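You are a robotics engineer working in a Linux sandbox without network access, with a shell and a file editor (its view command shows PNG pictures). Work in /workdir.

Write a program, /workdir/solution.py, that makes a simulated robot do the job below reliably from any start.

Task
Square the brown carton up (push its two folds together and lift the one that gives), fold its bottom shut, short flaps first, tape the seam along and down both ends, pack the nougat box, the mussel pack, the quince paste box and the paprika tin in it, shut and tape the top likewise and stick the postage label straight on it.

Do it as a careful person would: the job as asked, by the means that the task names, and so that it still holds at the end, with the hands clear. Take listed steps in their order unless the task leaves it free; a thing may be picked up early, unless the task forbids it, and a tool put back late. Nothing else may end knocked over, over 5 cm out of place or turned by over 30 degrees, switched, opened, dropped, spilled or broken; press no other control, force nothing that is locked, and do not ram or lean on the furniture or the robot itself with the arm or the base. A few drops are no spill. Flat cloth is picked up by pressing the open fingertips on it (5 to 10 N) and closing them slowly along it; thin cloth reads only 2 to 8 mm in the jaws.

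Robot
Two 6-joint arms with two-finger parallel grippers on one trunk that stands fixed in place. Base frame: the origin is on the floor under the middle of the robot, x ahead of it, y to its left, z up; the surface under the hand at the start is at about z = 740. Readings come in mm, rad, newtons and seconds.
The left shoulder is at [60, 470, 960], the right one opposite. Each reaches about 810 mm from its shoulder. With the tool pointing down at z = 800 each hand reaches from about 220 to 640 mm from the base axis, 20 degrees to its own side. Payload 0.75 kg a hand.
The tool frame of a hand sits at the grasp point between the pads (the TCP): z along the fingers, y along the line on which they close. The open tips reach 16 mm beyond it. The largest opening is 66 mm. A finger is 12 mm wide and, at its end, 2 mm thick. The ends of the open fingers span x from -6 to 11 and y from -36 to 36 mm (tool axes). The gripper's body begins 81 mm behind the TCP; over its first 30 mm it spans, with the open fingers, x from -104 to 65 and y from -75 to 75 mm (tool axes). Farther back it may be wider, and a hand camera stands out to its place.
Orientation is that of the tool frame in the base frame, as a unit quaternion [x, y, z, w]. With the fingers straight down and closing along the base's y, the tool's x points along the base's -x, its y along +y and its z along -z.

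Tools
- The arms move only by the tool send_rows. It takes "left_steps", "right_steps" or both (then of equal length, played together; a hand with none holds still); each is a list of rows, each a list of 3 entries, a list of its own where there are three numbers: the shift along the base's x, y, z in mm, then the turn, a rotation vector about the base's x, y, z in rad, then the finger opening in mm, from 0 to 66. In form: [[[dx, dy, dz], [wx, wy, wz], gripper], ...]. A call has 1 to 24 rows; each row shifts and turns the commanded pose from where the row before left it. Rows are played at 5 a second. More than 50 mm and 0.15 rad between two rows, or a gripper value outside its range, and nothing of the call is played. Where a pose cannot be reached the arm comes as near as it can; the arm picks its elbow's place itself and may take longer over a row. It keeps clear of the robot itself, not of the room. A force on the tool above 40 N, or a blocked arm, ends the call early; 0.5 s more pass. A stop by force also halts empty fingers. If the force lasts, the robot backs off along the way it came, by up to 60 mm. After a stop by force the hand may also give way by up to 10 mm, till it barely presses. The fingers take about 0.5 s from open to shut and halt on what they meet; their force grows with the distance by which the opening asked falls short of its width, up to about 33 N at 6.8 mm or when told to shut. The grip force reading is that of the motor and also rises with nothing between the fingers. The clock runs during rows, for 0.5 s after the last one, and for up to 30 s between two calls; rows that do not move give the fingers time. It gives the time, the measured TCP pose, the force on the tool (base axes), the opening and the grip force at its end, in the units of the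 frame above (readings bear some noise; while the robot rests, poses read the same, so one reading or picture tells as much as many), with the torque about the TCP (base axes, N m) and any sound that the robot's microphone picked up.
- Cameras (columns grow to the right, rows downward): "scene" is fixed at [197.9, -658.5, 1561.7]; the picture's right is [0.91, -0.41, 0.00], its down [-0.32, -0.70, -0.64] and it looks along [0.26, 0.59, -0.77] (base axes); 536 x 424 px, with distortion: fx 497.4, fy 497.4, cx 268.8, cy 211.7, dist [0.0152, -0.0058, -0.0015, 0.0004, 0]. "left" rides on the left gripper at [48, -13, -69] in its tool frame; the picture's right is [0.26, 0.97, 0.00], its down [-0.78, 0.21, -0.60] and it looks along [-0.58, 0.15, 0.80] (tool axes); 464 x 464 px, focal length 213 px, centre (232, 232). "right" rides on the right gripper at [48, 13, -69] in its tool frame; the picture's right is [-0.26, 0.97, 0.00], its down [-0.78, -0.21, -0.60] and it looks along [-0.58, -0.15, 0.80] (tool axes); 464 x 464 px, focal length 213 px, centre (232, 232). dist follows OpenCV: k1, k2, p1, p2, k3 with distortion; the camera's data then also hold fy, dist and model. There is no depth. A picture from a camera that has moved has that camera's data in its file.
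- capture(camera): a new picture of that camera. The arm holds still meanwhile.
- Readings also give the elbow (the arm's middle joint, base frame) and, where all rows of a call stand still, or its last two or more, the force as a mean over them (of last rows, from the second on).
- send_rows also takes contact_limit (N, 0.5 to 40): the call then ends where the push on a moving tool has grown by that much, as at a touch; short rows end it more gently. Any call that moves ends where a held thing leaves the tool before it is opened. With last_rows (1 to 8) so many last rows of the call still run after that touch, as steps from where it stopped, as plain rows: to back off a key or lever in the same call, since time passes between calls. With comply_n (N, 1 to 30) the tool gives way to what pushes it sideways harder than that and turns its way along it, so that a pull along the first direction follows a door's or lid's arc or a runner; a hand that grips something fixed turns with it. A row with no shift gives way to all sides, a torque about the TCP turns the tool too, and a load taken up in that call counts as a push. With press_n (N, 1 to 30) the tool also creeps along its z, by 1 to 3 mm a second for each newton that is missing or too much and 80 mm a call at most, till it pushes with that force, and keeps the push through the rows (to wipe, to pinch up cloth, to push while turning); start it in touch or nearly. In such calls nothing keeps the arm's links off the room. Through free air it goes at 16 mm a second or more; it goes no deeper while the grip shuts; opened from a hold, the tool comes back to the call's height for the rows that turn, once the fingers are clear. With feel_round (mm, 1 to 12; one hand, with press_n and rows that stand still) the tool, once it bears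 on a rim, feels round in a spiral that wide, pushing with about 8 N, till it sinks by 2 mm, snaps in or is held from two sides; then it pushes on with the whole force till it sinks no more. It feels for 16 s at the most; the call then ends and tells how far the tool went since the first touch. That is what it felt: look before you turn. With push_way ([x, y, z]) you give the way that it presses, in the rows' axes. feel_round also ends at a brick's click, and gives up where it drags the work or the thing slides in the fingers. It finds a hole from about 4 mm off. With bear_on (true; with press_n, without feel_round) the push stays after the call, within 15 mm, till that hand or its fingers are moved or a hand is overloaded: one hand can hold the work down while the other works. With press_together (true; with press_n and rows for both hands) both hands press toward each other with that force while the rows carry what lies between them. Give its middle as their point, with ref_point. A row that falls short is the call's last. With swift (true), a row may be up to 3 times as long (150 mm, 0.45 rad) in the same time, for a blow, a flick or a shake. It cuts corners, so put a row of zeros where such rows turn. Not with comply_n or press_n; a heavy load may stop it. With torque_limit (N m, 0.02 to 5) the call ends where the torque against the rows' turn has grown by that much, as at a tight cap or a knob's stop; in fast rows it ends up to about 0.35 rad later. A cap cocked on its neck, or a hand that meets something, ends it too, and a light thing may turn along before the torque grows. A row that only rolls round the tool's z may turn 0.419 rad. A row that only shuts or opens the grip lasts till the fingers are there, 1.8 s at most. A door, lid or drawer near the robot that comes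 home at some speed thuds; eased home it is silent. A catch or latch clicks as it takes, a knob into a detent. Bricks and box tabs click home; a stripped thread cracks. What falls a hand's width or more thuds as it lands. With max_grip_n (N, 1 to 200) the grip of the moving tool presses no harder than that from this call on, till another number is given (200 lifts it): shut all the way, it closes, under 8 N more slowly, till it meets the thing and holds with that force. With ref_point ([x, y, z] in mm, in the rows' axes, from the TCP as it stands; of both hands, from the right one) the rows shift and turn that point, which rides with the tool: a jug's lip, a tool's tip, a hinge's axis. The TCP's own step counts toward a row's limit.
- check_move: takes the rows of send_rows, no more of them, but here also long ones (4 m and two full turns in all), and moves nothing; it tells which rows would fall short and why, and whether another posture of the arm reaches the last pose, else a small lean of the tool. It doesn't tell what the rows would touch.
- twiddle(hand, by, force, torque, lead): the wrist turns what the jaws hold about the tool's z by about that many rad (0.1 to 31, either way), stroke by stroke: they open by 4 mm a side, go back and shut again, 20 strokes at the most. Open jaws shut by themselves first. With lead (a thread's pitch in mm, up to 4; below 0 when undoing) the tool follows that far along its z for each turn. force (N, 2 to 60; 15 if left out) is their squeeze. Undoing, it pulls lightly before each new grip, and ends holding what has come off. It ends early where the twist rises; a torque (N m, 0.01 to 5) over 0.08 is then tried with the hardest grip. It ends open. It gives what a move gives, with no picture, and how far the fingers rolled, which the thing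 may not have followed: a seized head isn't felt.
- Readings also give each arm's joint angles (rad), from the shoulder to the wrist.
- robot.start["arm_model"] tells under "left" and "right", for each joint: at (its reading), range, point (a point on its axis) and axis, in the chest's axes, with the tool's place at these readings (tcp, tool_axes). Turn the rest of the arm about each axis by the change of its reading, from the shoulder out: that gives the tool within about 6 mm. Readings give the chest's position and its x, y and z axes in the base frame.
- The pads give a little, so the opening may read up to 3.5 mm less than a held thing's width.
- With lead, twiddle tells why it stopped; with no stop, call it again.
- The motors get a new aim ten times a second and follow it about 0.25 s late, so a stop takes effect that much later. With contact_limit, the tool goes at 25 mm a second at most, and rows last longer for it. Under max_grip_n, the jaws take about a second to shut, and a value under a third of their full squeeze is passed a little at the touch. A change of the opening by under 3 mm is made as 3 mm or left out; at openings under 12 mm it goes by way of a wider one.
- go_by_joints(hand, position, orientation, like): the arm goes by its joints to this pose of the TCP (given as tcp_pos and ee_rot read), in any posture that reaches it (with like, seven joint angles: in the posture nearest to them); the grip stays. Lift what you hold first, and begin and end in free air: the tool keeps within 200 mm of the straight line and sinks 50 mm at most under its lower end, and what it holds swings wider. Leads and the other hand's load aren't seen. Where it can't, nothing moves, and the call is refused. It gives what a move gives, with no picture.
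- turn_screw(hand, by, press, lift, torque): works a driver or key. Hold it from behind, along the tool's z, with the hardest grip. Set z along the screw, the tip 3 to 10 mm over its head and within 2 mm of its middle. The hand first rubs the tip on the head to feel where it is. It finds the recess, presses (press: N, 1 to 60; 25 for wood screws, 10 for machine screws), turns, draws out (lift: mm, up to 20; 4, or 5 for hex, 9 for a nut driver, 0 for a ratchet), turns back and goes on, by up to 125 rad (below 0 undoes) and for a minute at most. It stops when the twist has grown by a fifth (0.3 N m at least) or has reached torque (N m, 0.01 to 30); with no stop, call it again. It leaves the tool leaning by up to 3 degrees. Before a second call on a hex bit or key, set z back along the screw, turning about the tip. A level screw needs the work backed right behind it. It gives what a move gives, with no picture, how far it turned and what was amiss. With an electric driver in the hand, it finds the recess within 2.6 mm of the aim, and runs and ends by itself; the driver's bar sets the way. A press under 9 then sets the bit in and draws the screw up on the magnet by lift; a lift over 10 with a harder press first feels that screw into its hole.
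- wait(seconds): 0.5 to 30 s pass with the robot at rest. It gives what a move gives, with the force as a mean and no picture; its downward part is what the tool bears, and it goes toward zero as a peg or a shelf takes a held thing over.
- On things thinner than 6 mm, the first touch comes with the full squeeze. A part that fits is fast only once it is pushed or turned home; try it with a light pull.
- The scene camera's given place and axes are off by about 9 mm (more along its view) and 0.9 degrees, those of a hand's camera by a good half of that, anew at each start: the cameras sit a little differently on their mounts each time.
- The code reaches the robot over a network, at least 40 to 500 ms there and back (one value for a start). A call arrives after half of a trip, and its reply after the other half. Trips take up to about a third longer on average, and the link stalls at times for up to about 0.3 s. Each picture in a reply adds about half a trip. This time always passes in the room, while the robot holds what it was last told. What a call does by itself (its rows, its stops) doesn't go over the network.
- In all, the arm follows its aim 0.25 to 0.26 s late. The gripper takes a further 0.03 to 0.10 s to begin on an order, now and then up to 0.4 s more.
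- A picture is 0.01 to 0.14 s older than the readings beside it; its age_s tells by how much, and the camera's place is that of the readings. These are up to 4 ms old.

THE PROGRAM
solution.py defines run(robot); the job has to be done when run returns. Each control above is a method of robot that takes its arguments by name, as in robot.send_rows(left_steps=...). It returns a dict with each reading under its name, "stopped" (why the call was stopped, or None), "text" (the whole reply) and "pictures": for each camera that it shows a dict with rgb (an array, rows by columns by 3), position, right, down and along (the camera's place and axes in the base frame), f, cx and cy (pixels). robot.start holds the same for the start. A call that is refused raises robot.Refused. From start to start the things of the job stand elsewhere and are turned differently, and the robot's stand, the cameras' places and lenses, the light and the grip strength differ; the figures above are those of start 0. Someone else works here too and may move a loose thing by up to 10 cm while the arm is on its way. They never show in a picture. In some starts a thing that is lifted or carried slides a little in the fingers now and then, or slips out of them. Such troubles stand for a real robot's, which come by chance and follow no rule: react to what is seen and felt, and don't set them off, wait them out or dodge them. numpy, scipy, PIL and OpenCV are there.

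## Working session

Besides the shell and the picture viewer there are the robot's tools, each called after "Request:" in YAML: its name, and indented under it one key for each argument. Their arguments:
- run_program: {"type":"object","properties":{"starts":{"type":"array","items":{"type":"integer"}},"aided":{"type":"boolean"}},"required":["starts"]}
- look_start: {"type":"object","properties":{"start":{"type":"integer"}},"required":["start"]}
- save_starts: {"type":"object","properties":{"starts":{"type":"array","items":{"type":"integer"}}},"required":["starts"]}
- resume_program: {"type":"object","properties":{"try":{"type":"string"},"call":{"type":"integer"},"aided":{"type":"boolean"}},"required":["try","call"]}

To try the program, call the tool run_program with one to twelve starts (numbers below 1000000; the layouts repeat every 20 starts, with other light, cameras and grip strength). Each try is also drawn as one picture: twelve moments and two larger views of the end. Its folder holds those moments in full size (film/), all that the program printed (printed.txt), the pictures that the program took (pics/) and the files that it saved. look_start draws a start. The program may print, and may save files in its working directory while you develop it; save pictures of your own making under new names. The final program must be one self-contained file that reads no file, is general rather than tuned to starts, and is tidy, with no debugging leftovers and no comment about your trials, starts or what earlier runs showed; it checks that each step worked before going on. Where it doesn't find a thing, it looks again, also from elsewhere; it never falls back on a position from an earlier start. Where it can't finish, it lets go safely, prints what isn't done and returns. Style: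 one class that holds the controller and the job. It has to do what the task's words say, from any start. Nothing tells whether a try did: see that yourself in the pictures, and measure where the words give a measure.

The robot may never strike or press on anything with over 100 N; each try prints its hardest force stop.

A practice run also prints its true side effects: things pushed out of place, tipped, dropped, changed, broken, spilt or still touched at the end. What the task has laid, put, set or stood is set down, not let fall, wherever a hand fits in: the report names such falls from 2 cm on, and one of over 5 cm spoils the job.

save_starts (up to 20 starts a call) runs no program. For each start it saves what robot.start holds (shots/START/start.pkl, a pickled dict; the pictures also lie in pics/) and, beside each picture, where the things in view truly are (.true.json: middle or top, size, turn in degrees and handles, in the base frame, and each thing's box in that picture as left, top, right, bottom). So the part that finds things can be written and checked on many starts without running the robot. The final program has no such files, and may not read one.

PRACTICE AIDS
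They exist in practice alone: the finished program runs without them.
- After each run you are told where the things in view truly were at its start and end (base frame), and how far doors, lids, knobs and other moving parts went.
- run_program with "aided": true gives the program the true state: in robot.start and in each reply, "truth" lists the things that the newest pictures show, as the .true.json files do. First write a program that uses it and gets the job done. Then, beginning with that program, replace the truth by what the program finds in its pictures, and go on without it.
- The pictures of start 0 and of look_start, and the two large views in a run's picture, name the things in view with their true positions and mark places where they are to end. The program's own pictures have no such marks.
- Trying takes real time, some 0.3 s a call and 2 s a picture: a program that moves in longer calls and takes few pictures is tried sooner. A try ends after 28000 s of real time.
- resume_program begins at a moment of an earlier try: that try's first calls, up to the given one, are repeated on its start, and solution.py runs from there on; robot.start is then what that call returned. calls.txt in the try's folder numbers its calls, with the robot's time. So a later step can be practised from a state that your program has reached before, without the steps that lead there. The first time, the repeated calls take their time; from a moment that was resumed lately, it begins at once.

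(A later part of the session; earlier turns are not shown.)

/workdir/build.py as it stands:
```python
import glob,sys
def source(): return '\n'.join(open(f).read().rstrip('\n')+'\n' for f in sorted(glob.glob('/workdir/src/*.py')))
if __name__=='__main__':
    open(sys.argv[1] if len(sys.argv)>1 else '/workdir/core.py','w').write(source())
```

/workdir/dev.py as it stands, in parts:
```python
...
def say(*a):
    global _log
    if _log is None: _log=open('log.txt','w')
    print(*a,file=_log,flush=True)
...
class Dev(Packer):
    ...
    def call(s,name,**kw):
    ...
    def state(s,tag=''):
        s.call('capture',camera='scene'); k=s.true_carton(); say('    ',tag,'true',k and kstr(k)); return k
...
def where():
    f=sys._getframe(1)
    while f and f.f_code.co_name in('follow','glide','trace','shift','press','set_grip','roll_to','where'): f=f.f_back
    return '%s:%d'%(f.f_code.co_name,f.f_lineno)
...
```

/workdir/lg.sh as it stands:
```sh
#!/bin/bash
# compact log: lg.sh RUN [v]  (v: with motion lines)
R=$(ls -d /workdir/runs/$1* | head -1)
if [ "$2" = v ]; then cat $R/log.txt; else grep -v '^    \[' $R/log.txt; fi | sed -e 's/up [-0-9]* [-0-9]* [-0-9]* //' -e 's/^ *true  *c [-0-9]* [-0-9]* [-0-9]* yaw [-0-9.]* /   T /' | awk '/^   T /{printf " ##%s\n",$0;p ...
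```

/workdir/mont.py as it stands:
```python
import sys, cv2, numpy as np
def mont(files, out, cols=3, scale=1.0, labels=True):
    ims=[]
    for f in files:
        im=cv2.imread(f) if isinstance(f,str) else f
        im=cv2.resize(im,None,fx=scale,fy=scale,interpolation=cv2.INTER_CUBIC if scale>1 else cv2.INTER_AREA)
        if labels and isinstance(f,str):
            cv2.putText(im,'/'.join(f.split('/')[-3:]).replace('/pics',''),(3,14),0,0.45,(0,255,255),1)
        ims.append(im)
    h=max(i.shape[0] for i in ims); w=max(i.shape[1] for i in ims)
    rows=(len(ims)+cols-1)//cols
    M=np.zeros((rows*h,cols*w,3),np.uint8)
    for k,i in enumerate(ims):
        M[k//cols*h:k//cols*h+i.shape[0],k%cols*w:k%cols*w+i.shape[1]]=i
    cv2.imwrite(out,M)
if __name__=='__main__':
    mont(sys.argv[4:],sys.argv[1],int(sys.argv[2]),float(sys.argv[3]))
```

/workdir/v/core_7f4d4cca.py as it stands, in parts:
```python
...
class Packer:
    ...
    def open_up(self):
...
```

```bash
cd /workdir && W=200 ./lg.sh 104_start145 v | sed -n '/CK stand_up  call 109/,/FAILED/p'; W=200 ./lg.sh 104_start150 v | sed -n '/squaring/,$p' | grep -v 'out of reach' | cut -c1-210 | head -70; for r in runs/10[0-4]_start*; do echo $r $(grep -h 'CK stand_up' -A1 $r/log.txt | head -2 | tail -1 | cut -c1-70) $(grep -c 'FAILED stand_up' $r/log.txt); done; cat src/15_carton.py | sed -n 1,140p
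```

```text
CK stand_up  call 109 t 226
   [113] fit 0.40 c 355 -259 793 yaw -87.4 th 44 fl 0 0 0 0 | 0 0 0 0 (lrs, 0 s) ##   T th 45 fl 0 -0 0 1 | 0 0 1 1  err 0 0 -1 -0.1
    [114] stand_up:1851 r 243 -317 845 e -1 -1 -1 F -3 -3 4 gap 44.0 
  [115] STOPPED stopped in row 11 (right hand): the held thing left the tool; the commanded pose is now the measured one
  FAILED stand_up  : stopped in row 11 (right hand): the held thing left the tool; the commanded pose is now the measured one @ follow:956 < glide:975 < trace:979 < stand_up:1852
== squaring the carton up t 130
  place 350 -345 -81 strain 11.9 now 356 -372 -72 strain inf (12 s)
CK drag 350 -345 call 55 t 162
   [62] fit 0.35 c 356 -369 742 yaw -72.2 th 0 fl 0 0 0 0 | 0 0 0 0 (lrs, 0 s) ##   T th 2 fl 0 0 0 0 | 0 0 0 0  err -0 0 -3 -0.3
    [63] drag:1682 l 303 -203 766 e 2 2 -3 F -7 19 7 gap 0.0 | r 406 -529 770 e 1 0 0 F 2 -2 4 gap 0.0 
    [67] drag:1684 l 298 -206 767 e -2 -2 6 F -8 21 15 gap 0.0 | r 407 -529 767 e 1 0 5 F -4 -0 20 gap 0.0 
    [68] drag:1685 l 306 -197 770 e -1 -2 8 F 7 -22 -1 gap 0.0 | r 400 -527 766 e 4 -3 4 F 9 -6 2 gap 0.0 
    [69] drag:1687 l 307 -196 770 e 0 -2 8 F 6 -16 -2 gap 0.0 | r 400 -526 766 e 4 -3 4 F 9 -5 -1 gap 0.0 
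    [70] drag:1688 l 308 -192 819 e 1 2 -3 F 6 -14 -7 gap 0.0 | r 395 -523 820 e -1 0 -2 F -2 -0 -8 gap 0.0 
   flat e 0.52 c 0.54 c 358 -366 742 yaw -75.0 th 0 fl 0 0 0 0 | 0 0 0 0 | true c 356 -366 744 yaw -74.3 up 0 0 100 th 2 fl 0 0 0 0 | 0 0 0 0
CK drag 350 -345 call 76 t 194
   [81] fit 0.34 c 357 -366 742 yaw -74.4 th 0 fl 0 0 0 0 | 0 0 0 0 (lrs, 0 s) ##   T th 2 fl 0 0 0 0 | 0 0 0 0  err 1 -0 -3 -0.1
    [82] drag:1682 l 264 -207 768 e 1 2 -1 F -8 17 6 gap 0.0 | r 451 -512 771 e -1 0 1 F 2 -1 4 gap 0.0 
    [86] drag:1684 l 260 -212 767 e -3 -3 5 F -8 16 14 gap 0.0 | r 453 -512 767 e 1 1 5 F -3 1 18 gap 0.0 
    [87] drag:1685 l 260 -178 768 e 3 -1 7 F 8 -14 -3 gap 0.0 | r 430 -494 766 e 4 -2 4 F 12 -3 2 gap 0.0 
    [88] drag:1687 l 260 -177 768 e 3 -1 7 F 3 -5 -4 gap 0.0 | r 430 -494 766 e 4 -2 4 F 11 -3 -2 gap 0.0 
    [89] drag:1688 l 259 -175 821 e 2 1 -0 F 7 -15 -6 gap 0.0 | r 425 -491 820 e -1 1 -2 F -1 -0 -8 gap 0.0 
   flat e 0.54 c 0.52 c 346 -342 742 yaw -78.8 th 0 fl 0 0 0 0 | 0 0 0 0 | true c 346 -342 744 yaw -78.4 up 0 -0 100 th 2 fl -0 0 0 0 | 0 0 0 0
CK open_up  call 96 t 225
   [105] fit 0.40 c 346 -342 742 yaw -78.5 th 0 fl 0 0 0 0 | 0 0 0 0 (lrs, 0 s) ##   T th 2 fl -0 0 0 0 | 0 0 0 0  err 1 0 -3 -0.2
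    [106] open_up:1799 l 304 -150 768 e -1 -3 5 F -3 9 3 gap 0.0 | r 376 -499 768 e -1 1 -1 F 3 -1 5 
    [107] sink:1014 l 304 -149 764 e -1 -2 3 F -8 20 4 gap 0.0 | r 376 -499 766 e -2 1 -0 F 1 -1 6 
    [108] sink:1014 l 304 -149 762 e -1 -2 3 F -7 21 5 gap 0.0 | r 376 -499 762 e -2 1 -1 F -0 -1 5 
    [109] sink:1014 l 304 -150 760 e -1 -3 4 F -7 20 4 gap 0.0 | r 376 -499 761 e -2 0 0 F -2 -1 11 
    [110] sink:1014 l 305 -150 759 e -1 -3 6 F -6 20 5 gap 0.0 | r 376 -499 761 e -2 0 3 F -6 -1 17 
    [111] sink:1014 l 304 -151 759 e -1 -4 8 F -4 10 6 gap 0.0 
    [112] buckle:1776 l 303 -148 759 e -2 -1 -0 F 8 -22 -3 gap 0.0 | r 375 -498 768 e -3 2 -2 F 6 0 -8 
    [113] buckle:1777 l 302 -146 759 e -3 0 0 F 6 -16 -2 gap 0.0 | r 372 -475 769 e -1 -0 -1 F 11 -2 -7 
    [114] buckle:1782 l 302 -146 759 e -3 1 0 F 5 -15 -3 gap 0.0 | r 371 -474 769 e -2 1 -1 F 8 -2 -9 
    [115] buckle:1783 l 301 -146 759 e -4 1 0 F 7 -15 0 gap 0.0 | r 368 -472 770 e -5 3 -1 F 4 -4 -7 
    [116] buckle:1786 l 301 -147 760 e -4 0 1 F 2 -1 -2 gap 0.0 | r 370 -471 798 e -3 0 0 F 0 -10 -8 
    [117] buckle:1786 l 302 -148 763 e -3 -2 3 F 1 4 -2 gap 0.0 | r 370 -470 799 e -2 1 1 F 4 -18 -5 
    [118] buckle:1786 l 302 -146 759 e -4 1 0 F 3 -7 -4 gap 0.0 | r 367 -454 852 e -2 -0 -1 F 2 -3 -7 
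    [119] open_up:1806 l 301 -143 759 e -4 3 -0 F 5 -18 1 gap 0.0 | r 362 -423 889 e -0 -3 -1 F 0 -4 -7 
    [120] open_up:1809 l 309 -145 773 e 2 6 -9 F 8 -17 -8 gap 0.0 | r 356 -394 910 e 0 -4 1 F 8 -6 2 
    [121] open_up:1810 l 303 -129 811 e 1 2 -3 F 6 -18 -6 gap 0.0 | r 343 -317 919 e 2 -0 4 F 8 -2 6 
    [123] open_up:1812 l 311 -180 807 e -1 1 -1 F -8 23 1 gap 0.0 | r 364 -435 889 e -0 -1 0 F -10 3 1 
    [124] open_up:1814 l 307 -150 879 e 1 1 1 F 7 -21 -3 gap 0.0 | r 372 -479 964 e -1 -0 -1 F -0 0 -6 
   [129] fit 0.48 c 340 -302 794 yaw -79.9 th 46 fl 0 0 0 0 | 0 0 0 0 (lrs, 1 s) ##   T th 47 fl 0 -0 0 0 | 0 -0 0 -0  err -0 0 -0 -0.2
CK stand_up  call 130 t 288
   [135] fit 0.46 c 340 -302 794 yaw -79.9 th 46 fl 0 0 0 0 | 0 0 0 0 (lrs, 0 s) ##   T th 47 fl 0 0 0 0 | 0 -0 0 -0  err -0 0 -0 -0.2
    [136] stand_up:1851 r 250 -431 848 e 0 -1 -1 F 3 -5 -11 gap 44.0 
    [137] stand_up:1852 r 250 -431 847 e 0 -0 -1 F 1 -8 -6 gap 17.4 
    [138] pinch_flap:1501 r 250 -431 848 e 0 -1 -1 F -3 -11 -0 gap 14.5 
    [139] pinch_flap:1503 r 251 -430 848 e 1 -0 -0 F 1 -4 -7 gap 36.5 
  FAILED stand_up  : the flap was missed @ pinch_flap:1504 < stand_up:1853
    [140] withdraw:1551 r 251 -430 848 e 1 0 -0 F 2 -2 -7 gap 61.6 
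    [141] withdraw:1561 r 244 -500 847 e -0 0 -1 F -3 5 5 gap 61.6 
    [142] withdraw:1551 r 244 -501 847 e -0 -1 -1 F -3 5 4 
    [143] withdraw:1561 r 239 -548 897 e -1 1 -1 F -1 4 -7 
   [158] fit 0.49 c 368 -281 789 yaw -97.3 th 40 fl 0 0 0 0 | 0 0 0 0 (lrs, 1 s) ##   T th 40 fl 0 1 -1 0 | 0 -0 0 -1  err -1 0 1 0.1
CK stand_up  call 159 t 330
   [163] fit 0.47 c 369 -282 789 yaw -97.3 th 40 fl 0 0 0 0 | 0 0 0 0 (lrs, 0 s) ##   T th 40 fl 0 1 -1 0 | 0 -0 0 -1  err 0 -0 1 0.1
    [164] stand_up:1851 r 253 -291 838 e -1 1 0 F -2 2 6 gap 44.0 
  [165] STOPPED stopped in row 11 (right hand): the held thing left the tool; the commanded pose is now the measured one
  FAILED stand_up  : stopped in row 11 (right hand): the held thing left the tool; the commanded pose is now the measured one @ follow:956 < glide:975 < trace:979 < stand_up:1852
    [166] withdraw:1551 r 277 -296 885 e -0 -0 -0 F 0 -2 -1 gap 39.2 
    [167] withdraw:1561 r 233 -291 935 e -0 -2 -3 F 2 1 -8 gap 39.2 
    [168] withdraw:1551 r 232 -291 936 e -1 -1 -2 F 2 1 -8 gap 64.0 
   [183] fit 0.42 c 354 -291 781 yaw -95.5 th 32 fl 0 0 0 0 | 0 0 0 0 (lrs, 1 s) ##   T th 31 fl 1 1 -2 1 | 1 1 -1 -1  err -1 -1 1 -0.2
CK stand_up  call 184 t 370
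   no option right plan_stand stand 0 @1 (16 34 -40); table 56 @1 (-4 23 15)
  FAILED stand_up  : the right hand cannot get there @ choose:1095 < plan_stand:1841 < stand_up:1849
   [199] fit 0.43 c 355 -291 781 yaw -95.3 th 32 fl 0 0 0 0 | 0 0 0 0 (lrs, 1 s) ##   T th 31 fl 1 1 -2 1 | 1 1 -1 -1  err -1 -0 1 0.0
CK stand_up  call 200 t 392
   tight right plan_stand stand 1 @1 (16 34 -40); table 56 @1 (-4 23 15)
   [204] fit 0.44 c 357 -291 781 yaw -95.5 th 32 fl 0 0 0 0 | 0 0 0 0 (lrs, 0 s) ##   T th 31 fl 1 1 -2 1 | 1 1 -1 -1  err 2 -1 1 -0.2
  FAILED stand_up  : the right hand fell short @ follow:956 < glide:975 < trace:979 < stand_up:1851
    [206] withdraw:1551 r 231 -309 845 e 6 -0 5 F 6 -3 26 
    [207] withdraw:1561 r 224 -315 904 e -1 -6 -6 F 0 1 -9 
runs/100_start102 [84] fit 0.43 c 460 -145 799 yaw -75.4 up 0 0 100 th 46 fl 0 0 0 0 0
runs/100_start103 [106] fit 0.45 c 451 -194 795 yaw -73.2 up 0 0 100 th 46 fl 0 0 0 0 0
runs/100_start105 no option right plan_stand stand -3 @1 (-24 64 -91); table 80 @1 (- 4
runs/100_start107 [104] fit 0.42 c 409 -213 794 yaw -68.4 up 0 0 100 th 46 fl 0 0 0 0 0
runs/100_start109 [105] fit 0.45 c 416 -157 798 yaw -71.1 up 0 0 100 th 48 fl 0 0 0 0 0
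runs/100_start111 [184] fit 0.41 c 401 -173 798 yaw -81.4 up 0 0 100 th 52 fl 0 0 0 0 0
runs/101_start111 [110] fit 0.40 c 417 -165 801 yaw -84.2 up 0 0 100 th 54 fl 0 0 0 0 1
runs/101_start122 [89] fit 0.44 c 461 -173 800 yaw -74.6 up 0 0 100 th 48 fl 0 0 0 0 0
runs/101_start123 [110] fit 0.48 c 451 -195 795 yaw -71.8 up 0 0 100 th 46 fl 0 0 0 0 0
runs/101_start125 [111] fit 0.44 c 361 -250 795 yaw -90.3 up 0 0 100 th 46 fl 0 0 0 0 2
runs/101_start126 [104] fit 0.43 c 455 -126 797 yaw -68.1 up 0 0 100 th 48 fl 0 0 0 0 0
runs/101_start127 [113] fit 0.41 c 423 -243 797 yaw -68.2 up 0 0 100 th 50 fl 0 0 0 0 0
runs/101_start129 [109] fit 0.43 c 413 -167 797 yaw -69.5 up 0 0 100 th 48 fl 0 0 0 0 0
runs/101_start130 [161] fit 0.38 c 360 -309 797 yaw -46.4 up 0 0 100 th 50 fl 0 0 0 0 1
runs/102_start125 0
runs/103_start111 0
runs/104_start142 [93] fit 0.44 c 463 -145 799 yaw -76.8 up 0 0 100 th 46 fl 0 0 0 0 0
runs/104_start145 [113] fit 0.40 c 355 -259 793 yaw -87.4 up 0 0 100 th 44 fl 0 0 0 0 5
runs/104_start150 [135] fit 0.46 c 340 -302 794 yaw -79.9 up 0 0 100 th 46 fl 0 0 0 0 5
runs/104_start151 [130] fit 0.45 c 418 -163 800 yaw -85.0 up 0 0 100 th 52 fl 0 0 0 0 0
runs/104_start152 [90] fit 0.43 c 504 -214 796 yaw -64.0 up 0 0 100 th 48 fl 0 0 0 0 0
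runs/104_start156 0
runs/104_start158 [109] fit 0.39 c 440 -282 800 yaw -71.3 up 0 0 100 th 50 fl 0 0 0 0 0
runs/104_start159 [111] fit 0.45 c 400 -280 795 yaw -72.8 up 0 0 100 th 46 fl 0 0 0 0 0

def tilted(tilt, azimuth):
    """The direction that leans from straight down by tilt toward azimuth (degrees)."""
    t, a = np.radians(np.broadcast_arrays(tilt, azimuth))
    return np.stack([np.sin(t) * np.cos(a), np.sin(t) * np.sin(a), -np.cos(t)], -1)


def grid(*axes):
    return [values.ravel() for values in np.meshgrid(*axes, indexing="ij")]


def changed(record, **changes):
    return Record(**{**vars(record), **changes})


def picked(record, which):
    """Some of the entries of a record of arrays."""
    return Record(**{key: values[which] for key, values in vars(record).items()})


def wall(carton, index):
    """A wall's inner middle, its direction round the carton, its outward normal and its length.

    The carton's x runs along the front wall and its y from the bottom to the top; its angle is
    that of the fold between the front and the left wall, near 0 when flat and 90 when square.
    """
    u, axis, n = carton.rot.T
    e = u * np.cos(np.radians(carton.angle)) + n * np.sin(np.radians(carton.angle))
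    along, middle, length = [(u, -e * WIDTH, LENGTH), (e, u * LENGTH, WIDTH),
                             (-u, e * WIDTH, LENGTH), (-e, -u * LENGTH, WIDTH)][index]
    return Record(middle=carton.pos + middle / 2, along=along, out=np.cross(axis, along), length=length)


def flap(carton, end, index, angle=None):
    """The root of a flap's inner face, the way from there to its edge and its outward normal, folded in by angle."""
    w, up = wall(carton, index), carton.rot[:, 1] * (2 * end - 1)
    angle = np.radians(carton.flaps[end, index] if angle is None else angle)
    way, out = up * np.cos(angle) - w.out * np.sin(angle), w.out * np.cos(angle) + up * np.sin(angle)
    return Record(hinge=w.middle + HINGE[index] * up + BOARD / 2 * (w.out - out), along=w.along, length=w.length - 4,
                  way=way, out=out)


def carton_boxes(carton):
    boxes = {}
    for index in range(4):
        w = wall(carton, index)
        boxes[f"carton wall {index}"] = box(w.middle + w.out * BOARD / 2, (w.length, 2 * HINGE[index], BOARD),
                                            frame(w.out, x=w.along))
        for end in (BOTTOM, TOP):
            f = flap(carton, end, index)
            boxes[f"carton flap {end}{index}"] = box(f.hinge + f.way * FLAP / 2 + f.out * BOARD / 2,
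                                                     (f.length, FLAP, BOARD), frame(f.out, x=f.along))
    return boxes


def carton_points(carton):
    """Points along the rims of a carton's panels."""
    rim = np.array([(x, y, 0) for x in np.linspace(-1, 1, 7) for y in (-1, 1)] + [(-1, 0, 0), (1, 0, 0)])
    return np.vstack([b.centre + rim * b.half @ b.rot.T for b in carton_boxes(carton).values()])


def turned(carton, rot, centre=None):
    """The carton turned about its middle, or about another point."""
    centre = carton.pos if centre is None else centre
    return changed(carton, pos=centre + rot @ (carton.pos - centre), rot=rot @ carton.rot)


def set_on(carton, height):
    """The carton with its lowest point at a height."""
    lowest = min(b.centre[2] - np.abs(b.rot[2]) @ b.half for b in carton_boxes(carton).values())
    return changed(carton, pos=carton.pos + (height - lowest) * Z)


def tipped(carton):
    """The ways in which a carton may lie once it has tipped over one of its lower edges."""
    ways = []
    for way in (sign * axis for axis in carton.rot.T if abs(axis[2]) < 0.5 for sign in (1, -1)):
        reach = ((carton_points(carton) - carton.pos) @ way).max()
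        edge = carton.pos * [1, 1, 0] + reach * way + carton_points(carton)[:, 2].min() * Z
        ways.append(turned(carton, spin(np.cross(Z, way), 90), edge))
    return ways


def put_at(carton, x, y, yaw):
    """The carton moved over the table, with its long walls along yaw or the reverse, whichever is nearer."""
    rot = spin(Z, wrap(yaw - heading(carton.rot[:, 0]), 180)) @ carton.rot
    return changed(carton, pos=vec(x, y, carton.pos[2]), rot=rot)


def on_the_way(start, end, part):
    return changed(turned(start, turn(part * rotvec(end.rot @ start.rot.T))), pos=start.pos + part * (end.pos - start.pos))


def folded(carton, end, angles):
    """The carton with some flaps of one end at other angles."""
    flaps = carton.flaps.copy()
    flaps[end, list(angles)] = list(angles.values())
    return changed(carton, flaps=flaps)


def upper_end(carton):
    return TOP if carton.rot[2, 1] > 0 else BOTTOM


def lid(carton):
    """The middle of a standing carton's upper face, the seam's way ahead, and the way to its left."""
    ahead = carton.rot[:, 0] * np.sign(carton.rot[0, 0])
    return carton.pos + Z * (HINGE[FRONT] + BOARD / 2), ahead, np.cross(Z, ahead)


def top_spots(carton):
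    """Places on the upper face of a flat or a shut carton that bear a fingertip."""
    up = np.argmax(np.abs(carton.rot[2]))
    half = vec(165, 108, BOARD) if carton.angle < 20 else vec(HALF_LONG, HINGE[FRONT] + BOARD / 2, HALF_WIDE)
    half[np.arange(3) != up] -= 20 * (carton.angle >= 20)
    parts = np.insert(np.column_stack(grid(*[np.linspace(-1, 1, 5)] * 2)), up, np.sign(carton.rot[2, up]), axis=1)
    return carton.pos + parts * half @ carton.rot.T


def long_sides(carton):
    """The long wall on each hand's side."""
    left = FRONT if wall(carton, FRONT).out @ lid(carton)[2] > 0 else BACK
    return {"left": left, "right": 2 - left}


def tool_options(tilts, azimuths, rolls=(0, 180)):
    """Tool rotations that lean toward azimuths, with the tilt, azimuth and roll of each."""
    tilt, azimuth, roll = grid(tilts, azimuths, rolls)
    return frame(tilted(tilt, azimuth), x=-Z) @ spin(Z, roll), tilt, azimuth, roll


def touching(point, normal, rot, gap=0.0):
    """The TCP where the fingertips touch a face at point."""
    corners = np.array([(x, y * (gap / 2 + 2), 0) for x in (-6, 7) for y in (-1, 1)])
    return point - rot @ TIP + normal * np.max(-(normal @ rot) @ corners.T, -1)[..., None]


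def crowding(hand, pos, rot, carton):
    """The cost of tool poses at which the hand, but for its fingers, comes near a carton."""
    body = hand_balls(hand, 0)[1]
```

```bash
cd /workdir && ls runs/104_start145 | head -20; ls runs/104_start145/film | head -20; cat dry.py; cat dryall.sh
```

```text
calls.txt
ck_146.20.pkl
ck_174.00.pkl
ck_225.60.pkl
ck_260.00.pkl
ck_288.10.pkl
ck_310.70.pkl
ck_332.70.pkl
ck_354.40.pkl
film
film.png
fit_0063.pkl
fit_0083.pkl
fit_0108.pkl
fit_0113.pkl
fit_0133.pkl
fit_0156.pkl
fit_0177.pkl
fit_0198.pkl
fit_0219.pkl
00_0s.png
01_26s.png
02_62s.png
03_86s.png
04_115s.png
05_166s.png
06_203s.png
07_243s.png
08_271s.png
09_297s.png
10_330s.png
11_354s.png
exec(open('/workdir/dev.py').read())
class Fake:
    class Refused(Exception): pass
    def __init__(s,n): s.start=pickle.load(open('/workdir/shots/%d/start.pkl'%n,'rb'))
class Dry(Dev):
    rows=0
    def call(s,name,**kw):
        s.n+=1; r=dict(s.now); r['stopped']=None
        k=max([len(v) for n,v in kw.items() if n.endswith('_steps')]+[0]); r['t']+=k/5+.8+kw.get('seconds',0)+3*(name=='go_by_joints')
        for h in SIDE:
            p,R=forward(h,s.aim[h]); r[h+'_tcp_pos']=p.tolist(); r[h+'_ee_rot']=Rotation.from_matrix(R).as_quat().tolist(); r[h+'_joint angles']=np.insert(s.aim[h],2,0).tolist()
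            r[h+'_finger_gap']=max(s.grip[h],s.width.get(h,0))
        s.now=r; s.heard+='rip snap'; return r
    width={}
    def grasp(s,name,stroke,width,*a):
        s.width={stroke.hand:width}; Packer.grasp(s,name,stroke,width,*a)
    def unload(s,h): s.width={}; return Packer.unload(s,h)
    def snapshot(s,c): s.call('capture'); return None
    def ck(s,name=''): say('CK',name,'t %.0f'%s.now['t'],'cpu %.0f'%(time.process_time()-s.t0))
    def match_carton(s,guesses,views,**f): return changed(guesses[0],score=1)
    def spot(s,n,views,*a): s.note(n,s.things[n].shape,s.things[n].place); return 0
    def check_carton(s,views): pass
    def pinch_flap(s): s.set_grip("right",0)
    def buckle(s,*a): Packer.buckle(s,*a); return True
    def see_flat(s): s.look(vec(*s.carton.pos[:2],s.table),0,distance=340); return True
    def see_anyhow(s,*a): s.look(s.carton.pos,0,distance=360)
    def tape_cover(s):
        top, ahead, left = lid(s.carton)
        for way in (1,-1): s.peek("right", top + way * HALF_LONG * ahead, heading(way * ahead - 0.7 * left), 40, 200)
        return [1]
    def survey(s):
        s.__dict__.update(pickle.load(open('/workdir/v/map%d.pkl'%s.layout,'rb'))); s.homes={}; s.passed=set(); s.parked=set()
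        for h in SIDE: s.restart(h); s.rest(h)
    def free_hands(s):
        pickle.dump({k:v for k,v in s.__dict__.items() if k not in('robot','troubles')},open('/workdir/v/dry%d.pkl'%s.layout,'wb')); return Packer.free_hands(s)
    def attempt(s,step,*a):
        s.ck(step.__name__+' '+' '.join(str(x) if not isinstance(x,Record) else I(x.pos[:2]) for x in a)); step(*a)
def load(n):
    global _log; _log=sys.stdout
    d=Dry(Fake(n)); d.__dict__.update(pickle.load(open('/workdir/v/dry%d.pkl'%n,'rb'))); d.t0=time.process_time(); return d
if __name__=='__main__' and len(sys.argv)>1:
    _log=sys.stdout
    for n in map(int,sys.argv[1:]):
        say('######## layout',n); d=Dry(Fake(n)); d.layout=n; d.t0=time.process_time()
        try: d.work()
        except Exception: say(traceback.format_exc())
        say('end t %.0f calls %d cpu %.0f'%(d.now['t'],d.n,time.process_time()-d.t0))
#!/bin/bash
export OMP_NUM_THREADS=1 OPENBLAS_NUM_THREADS=1
cd /workdir; echo ${@:-$(seq 0 19)} | tr ' ' '\n' | xargs -P2 -I{} sh -c 'timeout 400 python3 dry.py {} > v/dry{}.txt 2>&1'
for n in ${@:-$(seq 0 19)}; do echo "$n: $(grep -h 'GAVE UP\|Error\|^end' v/dry$n.txt | cut -c1-150 | tr '\n' ' ') | $(grep -h '  place' v/dry$n.txt | awk '{printf "%s,%s,%s:%s  ",$2,$3,$4,$6}')"; done
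```

```bash
cd /workdir && python3 mont.py v/m.png 3 1 runs/104_start145/film/06_203s.png runs/104_start150/film/$(ls runs/104_start150/film | sed -n 8p) runs/104_start156/film/$(ls runs/104_start156/film | sed -n 5p) && W=220 ./lg.sh 104_start156 v | sed -n '/squaring/,$p' | grep -v 'out of reach' | cut -c1-210 | head -50
```

```text
== squaring the carton up t 130
  place 414 -306 -71 strain 5.4 now 473 -333 80 strain inf (11 s)
CK drag 414 -306 call 55 t 162
   [59] fit 0.38 c 473 -333 743 yaw -100.0 th 0 fl 0 0 0 0 | 0 0 0 0 (lrs, 0 s) ##   T th 2 fl 0 0 0 0 | 0 0 0 0  err 1 -2 -3 -0.2
    [60] drag:1682 r 470 -334 772 e -2 0 1 F -0 -0 5 gap 0.0 
    [62] drag:1684 r 474 -334 767 e 2 0 5 F -6 -1 19 gap 0.0 
    [63] drag:1685 r 419 -308 768 e 6 -1 5 F 9 -0 3 gap 0.0 
    [64] drag:1687 r 417 -308 768 e 4 -0 5 F 10 2 0 gap 0.0 
    [65] drag:1688 r 413 -308 822 e -0 -0 -1 F -0 -1 -8 gap 0.0 
   flat e 0.60 c 0.52 c 415 -306 743 yaw -99.5 th 0 fl 0 0 0 0 | 0 0 0 0 | true c 415 -305 745 yaw -100.1 up 0 -0 100 th 2 fl 0 0 0 0 | 0 0 0 0
CK drag 414 -306 call 71 t 187
   [77] fit 0.40 c 417 -305 743 yaw -99.5 th 0 fl 0 0 0 0 | 0 0 0 0 (lrs, 0 s) ##   T th 2 fl 0 -0 0 0 | 0 -0 0 0  err 2 -0 -3 0.6
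    [78] drag:1682 l 331 -121 774 e 0 -1 2 F 1 1 3 gap 0.0 | r 493 -488 772 e -0 -0 1 F 3 0 4 gap 0.0 
    [82] drag:1684 l 332 -118 765 e 1 2 1 F -6 11 12 gap 0.0 | r 492 -488 766 e -1 -1 3 F -1 0 14 gap 0.0 
  FAILED drag 414 -306 : the left hand fell short @ follow:956 < glide:975 < trace:979 < drag:1685
    [84] withdraw:1561 r 540 -462 819 e -6 4 -17 F -2 -0 -7 gap 0.0 
    [85] withdraw:1561 l 283 -147 810 e -3 8 -24 F 2 -10 -7 gap 0.0 
   flat e 0.59 c 0.50 c 415 -305 743 yaw -84.7 th 0 fl 0 0 0 0 | 0 0 0 0 | true c 415 -305 745 yaw -84.5 up 0 -0 100 th 2 fl -0 -0 0 0 | 0 -0 0 0
CK drag 414 -306 call 92 t 219
   [100] fit 0.39 c 416 -305 743 yaw -84.3 th 0 fl 0 0 0 0 | 0 0 0 0 (lrs, 0 s) ##   T th 2 fl -0 -0 0 0 | 0 -0 0 0  err 1 0 -3 0.3
    [101] drag:1682 l 288 -139 774 e -4 3 2 F -0 0 3 gap 0.0 | r 535 -460 768 e -2 -0 -3 F 2 0 4 gap 0.0 
    [104] drag:1684 l 291 -145 768 e -1 -3 4 F -3 9 8 gap 0.0 | r 536 -462 763 e -1 -2 0 F -4 2 13 gap 0.0 
  FAILED drag 414 -306 : the left hand fell short @ follow:956 < glide:975 < trace:979 < drag:1685
    [106] withdraw:1561 r 555 -436 814 e -6 4 -17 F -2 -1 -7 gap 0.0 
    [107] withdraw:1561 l 264 -158 815 e -3 8 -26 F -1 1 -8 gap 0.0 
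   flat e 0.60 c 0.53 c 411 -302 743 yaw -75.6 th 0 fl 0 0 0 0 | 0 0 0 0 | true c 411 -300 745 yaw -75.9 up 0 -0 100 th 2 fl -0 -0 0 0 | 0 -0 0 0
CK open_up  call 114 t 254
   [122] fit 0.40 c 411 -302 743 yaw -76.2 th 0 fl 0 0 0 0 | 0 0 0 0 (lrs, 0 s) ##   T th 2 fl -0 0 0 0 | 0 -0 0 0  err -0 -1 -3 -0.4
    [123] open_up:1799 l 319 -123 771 e -1 -4 8 F -3 10 4 gap 0.0 | r 452 -461 768 e 0 -1 -4 F -0 0 4 
    [124] sink:1014 l 319 -123 768 e -1 -3 8 F -2 9 5 gap 0.0 | r 452 -461 765 e 0 -1 -4 F -1 0 4 
    [125] sink:1014 l 319 -123 766 e -1 -3 8 F -2 9 4 gap 0.0 | r 452 -460 764 e 1 -1 -3 F -1 -1 9 
    [126] sink:1014 l 318 -123 762 e -2 -3 7 F -4 16 6 gap 0.0 | r 452 -461 764 e 1 -1 -1 F -4 -0 12 
    [127] sink:1014 l 318 -123 761 e -2 -3 7 F -4 14 6 gap 0.0 
    [128] sink:1014 l 317 -123 758 e -2 -3 7 F -4 16 6 gap 0.0 | r 453 -461 764 e 1 -1 1 F -11 -1 19 
    [129] sink:1014 l 318 -123 756 e -2 -3 8 F -3 11 5 gap 0.0 
    [130] sink:1014 l 318 -123 755 e -2 -3 10 F -5 19 7 gap 0.0 
    [131] buckle:1776 l 316 -119 755 e -4 1 0 F 4 -14 -5 gap 0.0 | r 450 -461 764 e -2 -1 -8 F 6 -1 -7 
    [132] buckle:1777 l 315 -119 755 e -5 1 0 F 3 -12 -6 gap 0.0 | r 446 -434 765 e 0 2 -7 F 11 -3 -6 
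    [133] buckle:1782 l 315 -118 755 e -5 2 0 F 3 -11 -5 gap 0.0 | r 444 -433 771 e -2 2 -9 F 6 0 -8 
    [134] buckle:1782 l 315 -118 755 e -5 2 0 F 2 -11 -5 gap 0.0 | r 444 -433 773 e -1 2 -8 F 6 -2 -8 
    [135] buckle:1783 l 315 -119 755 e -5 1 0 F 0 -6 -2 gap 0.0 | r 444 -432 774 e -2 4 -7 F 8 -4 -7 
    [136] buckle:1786 l 314 -120 755 e -6 0 0 F -1 2 -4 gap 0.0 | r 444 -431 801 e -0 1 -7 F 7 -11 -6 
    [137] buckle:1786 l 311 -122 756 e -8 -2 0 F -6 17 -3 gap 0.0 | r 444 -431 803 e -1 1 -5 F 4 -20 -4 
    [138] buckle:1786 l 311 -119 755 e -8 0 0 F -3 8 -4 gap 0.0 | r 439 -414 853 e -1 -1 -8 F 4 -3 -6 
    [139] open_up:1806 l 315 -118 755 e -5 2 0 F 4 -18 -3 gap 0.0 | r 430 -377 886 e -2 2 -12 F 4 -0 -6 
    [140] open_up:1809 l 319 -124 786 e -2 -1 8 F 5 -19 -7 gap 0.0 | r 419 -346 903 e -4 3 -13 F 12 -1 -5 
    [141] open_up:1810 l 315 -107 821 e -2 -2 11 F 4 -18 -6 gap 0.0 | r 407 -283 917 e 2 -6 -4 F 8 -11 8 
    [143] open_up:1812 l 324 -154 818 e -4 -1 14 F -5 22 3 gap 0.0 | r 431 -390 882 e -4 4 -15 F -10 1 1 
    [144] open_up:1814 l 319 -126 888 e -3 -3 14 F 5 -20 -4 gap 0.0 | r 440 -432 958 e -6 5 -14 F 0 1 -7 
   [149] fit 0.33 c 365 -257 758 yaw -75.9 th 12 fl 0 0 0 0 | 0 0 0 0 (lrs, 1 s) ##   T th 2 fl 1 0 -1 -1 | 1 -0 0 -1  err -1 1 13 -0.1
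```

View /workdir/v/m.png

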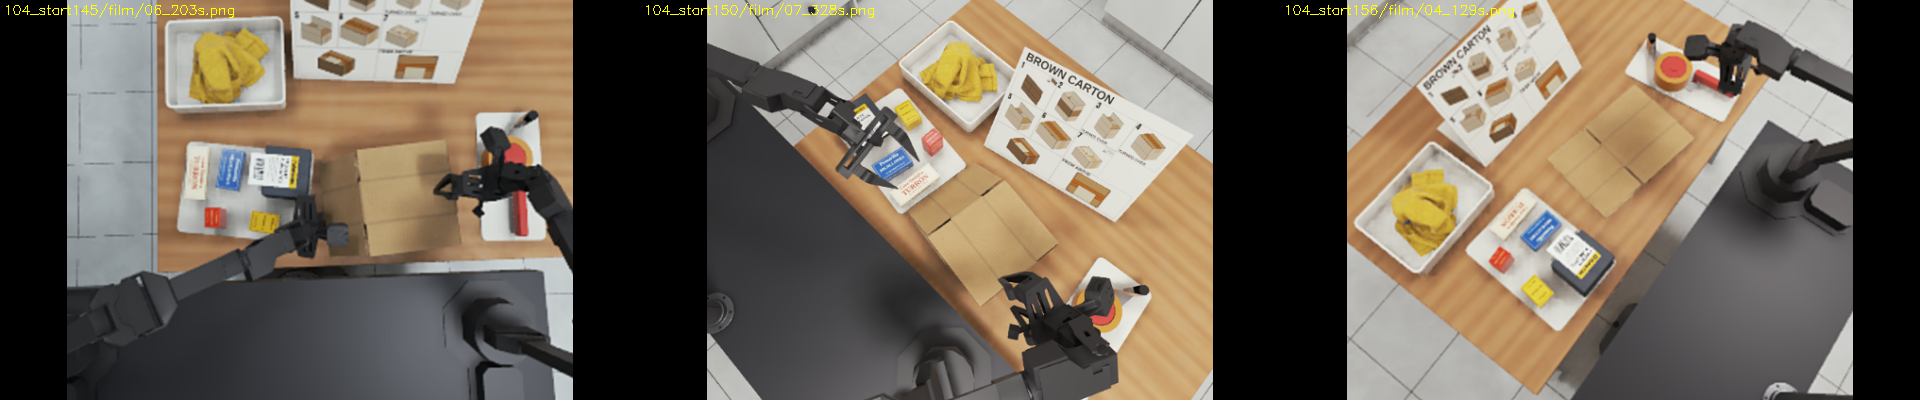

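```bash
cd /workdir && cat > solution.py <<'E'
exec(open('/workdir/dev.py').read())
def fol(s,paths,*a,**k):
    Dev_follow(s,paths,*a,**k)
    if where().split(':')[0] in('buckle','open_up','fol') and s.now['t']>0 and len(paths)==2 and s.n>129:
        s.state(); s.call('capture',camera='left')
Dev_follow=Dev.follow; Dev.follow=fol
def run(robot):
    d=Dev(robot); d.verbose=True; d.n=129-15
    try: d.open_up()
    except Exception as e: say(traceback.format_exc())
E
grep -n 'crowding' -A8 src/15_carton.py | head -60; sed -n 140,200p src/15_carton.py
```

```text
138:def crowding(hand, pos, rot, carton):
139-    """The cost of tool poses at which the hand, but for its fingers, comes near a carton."""
140-    body = hand_balls(hand, 0)[1]
141-    centres = pos[..., None, :] + body[:, :3] @ np.swapaxes(rot, -1, -2)
142-    room = np.min([(box_distance(b, centres) - body[:, 3]).min(-1) for b in carton_boxes(carton).values()], 0)
143-    return np.where(room > 2, np.maximum(12 - room, 0) / 4, np.inf)
144-
145-
146-def leaning_on(hand, rot, normal, gap):
    body = hand_balls(hand, 0)[1]
    centres = pos[..., None, :] + body[:, :3] @ np.swapaxes(rot, -1, -2)
    room = np.min([(box_distance(b, centres) - body[:, 3]).min(-1) for b in carton_boxes(carton).values()], 0)
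    return np.where(room > 2, np.maximum(12 - room, 0) / 4, np.inf)


def leaning_on(hand, rot, normal, gap):
    """The cost of tool rotations at which the hand comes near the plane of a wall that its fingertips touch."""
    body = hand_balls(hand, gap)[1]
    ahead = (touching(np.zeros(3), normal, rot, gap) @ normal)[..., None] + (normal @ rot) @ body[:, :3].T
    room = (ahead - body[:, 3]).min(-1)
    return np.where(room > 14, np.maximum(30 - room, 0) / 4, np.inf)


def on_flap(f, side, rot, reach=52.0):
    """The TCP where shut fingers meet a flap's outer (side 1) or inner face, with their tips or their flank."""
    normal, fingers = side * f.out, rot[..., 2]
    slope = np.minimum(np.arctan2(-fingers @ normal, -fingers @ f.way) - np.radians(22), 0)[..., None]
    edge = f.hinge + f.out * BOARD * (side > 0) + FLAP * f.way
    return touching(edge - (FLAP - reach) * (f.way * np.cos(slope) + normal * np.sin(slope)), normal, rot)


def astride(f, skew, roll):
    """Tool rotations with the fingers on both sides of a flap, skewed in its plane."""
    skew = np.radians(skew)[:, None]
    return frame(f.along * np.sin(skew) - f.way * np.cos(skew), y=f.out) @ spin(Z, roll)


def box_grips(size, pitches, offsets, rolls=(0,), skews=(0,)):
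    """Tool poses, in the axes of a box that stands on its origin, that take it by its long sides; and their cost.

    Fingers that come rolled or skewed turn the box as they shut: held is the pose that is likely afterward.
    """
    pitch, offset, roll, skew, flip = grid(pitches, offsets, rolls, skews, [0, 180])
    slope = np.radians(np.abs(roll))
    height = np.minimum(size[2] - max(13, size[2] / 3) + 6 * np.abs(np.sin(np.radians(pitch))),
                        size[2] - 7 - (size[1] / 2 + 8) * np.tan(slope))
    tips = np.outer(offset, X) + np.outer(height, Z)
    rot, held = (spin(Z, flip + part * skew) @ spin(X, part * roll) @ spin(Y, pitch) @ frame(-Z, x=-X) for part in (1, 0.4))
    cost = np.abs(pitch) / 15 + np.abs(offset) / 12 + np.abs(roll) / 5 + np.abs(skew) / 6
    return picked(Record(pos=tips - rot @ TIP, rot=rot, held_pos=tips - held @ TIP, held_rot=held, cost=cost),
                  height > OPEN / 2 * np.sin(slope))


def gun_hold():
    """How the tool is turned in the gun's own axes while it holds the handle."""
    return frame(tilted(45, 0), x=X)


def gun_load():
    return np.vstack([fill(b, 20) for b in gun_boxes(-GUN_GRIP @ gun_hold(), gun_hold().T).values()])


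def gun_pose(carton, along, above, lean):
    """The tool pose that has the gun's roller at a place over the seam, with the gun leaning back by lean."""
    top, ahead, left = lid(carton)
    rot = spin(-left, float(lean)) @ np.column_stack([-Z, ahead, -left])
    return top + along * ahead + above * Z + rot @ (GUN_GRIP - ROLLER), rot @ gun_hold()
```

Request:
resume_program:
  try: "104_start156"
  call: 114
  aided: true

```text
start 156: the program ran to its end; ended at 314 s after 48 calls; force stops 1, the hardest at 40 N; side effects: carton back is still touched; carton left is still touched; picture: runs/113_start156/film.png
truly, at the start (base frame, mm): brown carton middle [479.0, -261.0, 742.0], turned -100.0 degrees; nougat box middle [578.0, 4.0, 759.0], turned 89.0 degrees; brown carton inside top [438.0, -253.0, 816.0], turned -100.0 degrees; mussel pack middle [492.0, -6.0, 762.0], turned 84.0 degrees; quince paste box middle [399.0, 124.0, 766.0], turned 83.0 degrees; paprika tin middle [519.0, 118.0, 781.0], turned 93.0 degrees; postage label middle [377.0, 0.0, 823.0], turned 87.0 degrees; label feeder middle [351.0, 2.0, 785.0], turned 87.0 degrees; brown carton left bottom flap middle [405.0, -214.0, 748.0], turned to 0.0 degrees (shut 90.0, open 0.0); brown carton front bottom flap middle [396.0, -246.0, 742.0], turned to 0.0 degrees (shut 90.0, open 0.0); brown carton left wall middle [485.0, -229.0, 748.0], turned to 2.0 degrees (shut 90.0, open 0.0); brown carton back bottom flap middle [370.0, -388.0, 751.0], turned to 0.0 degrees (shut 90.0, open 0.0); brown carton back wall middle [454.0, -404.0, 751.0], turned to 178.0 degrees (shut 90.0, open 0.0); brown carton left top flap middle [565.0, -243.0, 748.0], turned to 0.0 degrees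 (shut 90.0, open 0.0); brown carton front top flap middle [563.0, -276.0, 742.0], turned to 0.0 degrees (shut 90.0, open 0.0); parcel board middle [455.0, 46.0, 744.0], turned 87.0 degrees
truly, at the end (base frame, mm): brown carton middle [374.0, -247.0, 772.0], turned -69.0 degrees; nougat box middle [578.0, 4.0, 759.0], turned 89.0 degrees; mussel pack middle [492.0, -6.0, 762.0], turned 84.0 degrees; quince paste box middle [399.0, 124.0, 766.0], turned 83.0 degrees; paprika tin middle [519.0, 118.0, 781.0], turned 93.0 degrees; postage label middle [377.0, 0.0, 823.0], turned 87.0 degrees; brown carton left wall middle [353.0, -191.0, 865.0], turned to 71.6 degrees (shut 90.0, open 0.0); brown carton back wall middle [404.0, -326.0, 894.0], turned to 108.4 degrees (shut 90.0, open 0.0); brown carton right wall middle [425.0, -382.0, 802.0], turned to 71.6 degrees (shut 90.0, open 0.0); brown carton left bottom flap middle [277.0, -220.0, 864.0], turned to 1.5 degrees (shut 90.0, open 0.0); brown carton back top flap middle [483.0, -296.0, 894.0], turned to 0.5 degrees (shut 90.0, open 0.0); brown carton back bottom flap middle [324.0, -356.0, 895.0], turned to -1.3 degrees (shut 90.0, open 0.0); brown carton left top flap middle [429.0, -163.0, 865.0], turned to 0.0 degrees (shut 90.0, open 0.0); brown carton right top flap middle [501.0, -354.0, 802.0], turned to -0.1 degrees (shut 90.0, open 0.0); brown carton right bottom flap middle [349.0, -411.0, 802.0], turned to 0.0 degrees (shut 90.0, open 0.0); brown carton front bottom flap middle [294.0, -277.0, 772.0], turned to -0.0 degrees (shut 90.0, open 0.0)
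truly, parts that move: brown carton left bottom flap turns from 90 (shut) to 0 (open) degrees: 0 at the start, 0 to 14.1 on the way, 1.5 at the end; brown carton front bottom flap turns from 90 (shut) to 0 (open) degrees: 0 at the start, -0.1 to 0 on the way, -0 at the end; brown carton left wall turns from 90 (shut) to 0 (open) degrees: 2 at the start, 2 to 114 on the way, 71.6 at the end; brown carton back bottom flap turns from 90 (shut) to 0 (open) degrees: 0 at the start, -3.7 to 0 on the way, -1.3 at the end; brown carton back wall turns from 90 (shut) to 0 (open) degrees: 178 at the start, 66 to 178 on the way, 108.4 at the end; brown carton left top flap turns from 90 (shut) to 0 (open) degrees: 0 at the start, 0 to 0 on the way, 0 at the end; brown carton front top flap turns from 90 (shut) to 0 (open) degrees: 0 at the start, 0 to 0 on the way, 0 at the end; brown carton back top flap turns from 90 (shut) to 0 (open) degrees: 0 at the start, 0 to 0.6 on the way, 0.5 at the end
```

```bash
cd /workdir && W=200 ./lg.sh 113_start156 v | cut -c1-200 | tail -42; ls runs/113_start156/pics | tail -30 | tr '\n' ' '
```

```text
    [119] fol:3 l 321 -120 800 e 1 0 0 F -2 4 -6 gap 0.0 
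   [122] fit 0.40 c 411 -302 743 yaw -76.2 th 0 fl 0 0 0 0 | 0 0 0 0 (lrs, 0 s) ##   T th 2 fl -0 -0 0 0 | 0 -0 0 0  err -0 -1 -3 -0.3
    [123] fol:3 l 321 -119 765 e 1 1 2 F -5 16 5 gap 0.0 | r 451 -460 767 e -0 -0 -5 F 2 0 4 
    [124] fol:3 l 321 -122 766 e 1 -2 5 F -1 0 3 gap 0.0 | r 451 -460 765 e -1 0 -5 F 2 -1 4 
    [125] fol:3 l 321 -122 765 e 1 -2 7 F -0 -2 4 gap 0.0 | r 451 -460 764 e -1 -0 -3 F -2 0 9 
    [126] fol:3 r 451 -460 764 e -1 -0 -1 F -4 -0 16 
    [127] fol:3 l 321 -120 760 e 1 -1 4 F -3 10 4 gap 0.0 
    [128] fol:3 l 321 -120 757 e 1 0 4 F -3 11 5 gap 0.0 
    [129] fol:3 l 321 -120 755 e 1 0 5 F -4 12 4 gap 0.0 
    [130] fol:3 l 321 -120 755 e 1 -0 7 F -6 17 8 gap 0.0 
    [131] fol:3 l 320 -118 755 e -0 2 0 F 6 -21 -4 gap 0.0 | r 449 -461 765 e -3 -1 -7 F 9 -1 -8  ##   T th 2 fl -0 -0 0 0 | 0 -0 0 0
    [134] fol:3 l 319 -117 755 e -1 3 0 F 5 -17 -4 gap 0.0 | r 445 -434 765 e -1 1 -8 F 12 -2 -7  ##   T th 2 fl -0 -0 0 0 | 0 -0 0 0
    [137] fol:3 l 319 -116 755 e -1 4 0 F 4 -15 -4 gap 0.0 | r 443 -433 772 e -2 2 -8 F 5 -2 -7  ##   T th 2 fl -0 -0 0 0 | 0 -0 0 0
    [140] fol:3 l 318 -116 755 e -1 4 0 F 0 -7 -2 gap 0.0 | r 443 -432 773 e -3 4 -7 F 10 -5 -6  ##   T th 2 fl -0 -0 0 0 | 0 -0 0 0
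    [143] fol:3 l 318 -116 755 e -2 3 0 F -1 1 -2 gap 0.0 | r 442 -430 799 e -3 2 -9 F 2 -9 -6  ##   T th 8 fl -0 -0 0 0 | 0 -0 0 0
    [146] fol:3 l 316 -118 755 e -3 1 0 F -8 31 0 gap 0.0 | r 442 -429 802 e -3 3 -6 F 5 -17 -3  ##   T th 14 fl -0 -0 0 0 | 0 -0 0 0
    [149] fol:3 l 317 -117 755 e -2 3 0 F 1 -12 -3 gap 0.0 | r 437 -413 850 e -3 1 -11 F 1 -4 -6  ##   T th 34 fl -0 -0 0 0 | 0 -0 0 0
    [152] fol:3 l 318 -115 755 e -2 5 0 F 1 -4 -0 gap 0.0 | r 430 -384 887 e -1 -4 -10 F -0 -6 -2  ##   T th 53 fl -0 -0 0 0 | 0 -0 0 0
    [155] fol:3 l 318 -117 772 e -3 6 -6 F 2 -14 -9 gap 0.0 | r 423 -351 910 e -0 -2 -5 F 9 -4 5  ##   T th 76 fl -0 -0 0 0 | 0 -0 0 0
    [158] fol:3 l 305 -112 829 e -11 -8 19 F -4 -8 -0 gap 0.0 | r 412 -288 920 e 7 -11 -1 F 14 -14 14  ##   T th 113 fl -0 -0 -4 14 | 0 -0 0 0
  [162] STOPPED stopped in row 19 (left hand): the force on the tool passed its limit at 40 N (the readings are from after the stop); the commanded pose is 
Traceback (most recent call last):
  File "solution.py", line 9, in run
    try: d.open_up()
         ~~~~~~~~~^^
  File "/workdir/v/core_7f4d4cca.py", line 1812, in open_up
    self.trace(strokes, range(9, 12), 7)
    ~~~~~~~~~~^^^^^^^^^^^^^^^^^^^^^^^^^^
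  File "/workdir/v/core_7f4d4cca.py", line 979, in trace
    self.glide({s.hand: [(s.pos[j], s.rot[j]) for j in marks] for s in strokes}, step, **options)
    ~~~~~~~~~~^^^^^^^^^^^^^^^^^^^^^^^^^^^^^^^^^^^^^^^^^^^^^^^^^^^^^^^^^^^^^^^^^^^^^^^^^^^^^^^^^^^
  File "/workdir/v/core_7f4d4cca.py", line 975, in glide
    self.follow(paths, **options)
    ~~~~~~~~~~~^^^^^^^^^^^^^^^^^^
  File "solution.py", line 3, in fol
    Dev_follow(s,paths,*a,**k)
    ~~~~~~~~~~^^^^^^^^^^^^^^^^
  File "<string>", line 75, in follow
  File "/workdir/v/core_7f4d4cca.py", line 956, in follow
    raise RuntimeError(reply["stopped"] or f"the {short[0]} hand fell short")
RuntimeError: stopped in row 19 (left hand): the force on the tool passed its limit at 40 N (the readings are from after the stop); the commanded pose is now the measured one

166_left.json 166_left.png 168_scene.json 168_scene.png 169_left.json 169_left.png 171_scene.json 171_scene.png 172_left.json 172_left.png 174_scene.json 174_scene.png 175_left.json 175_left.png 177_scene.json 177_scene.png 178_left.json 178_left.png 180_scene.json 180_scene.png 181_left.json 181_left.png 183_scene.json 183_scene.png 184_left.json 184_left.png 186_scene.json 186_scene.png 187_left.json 187_left.png 
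```

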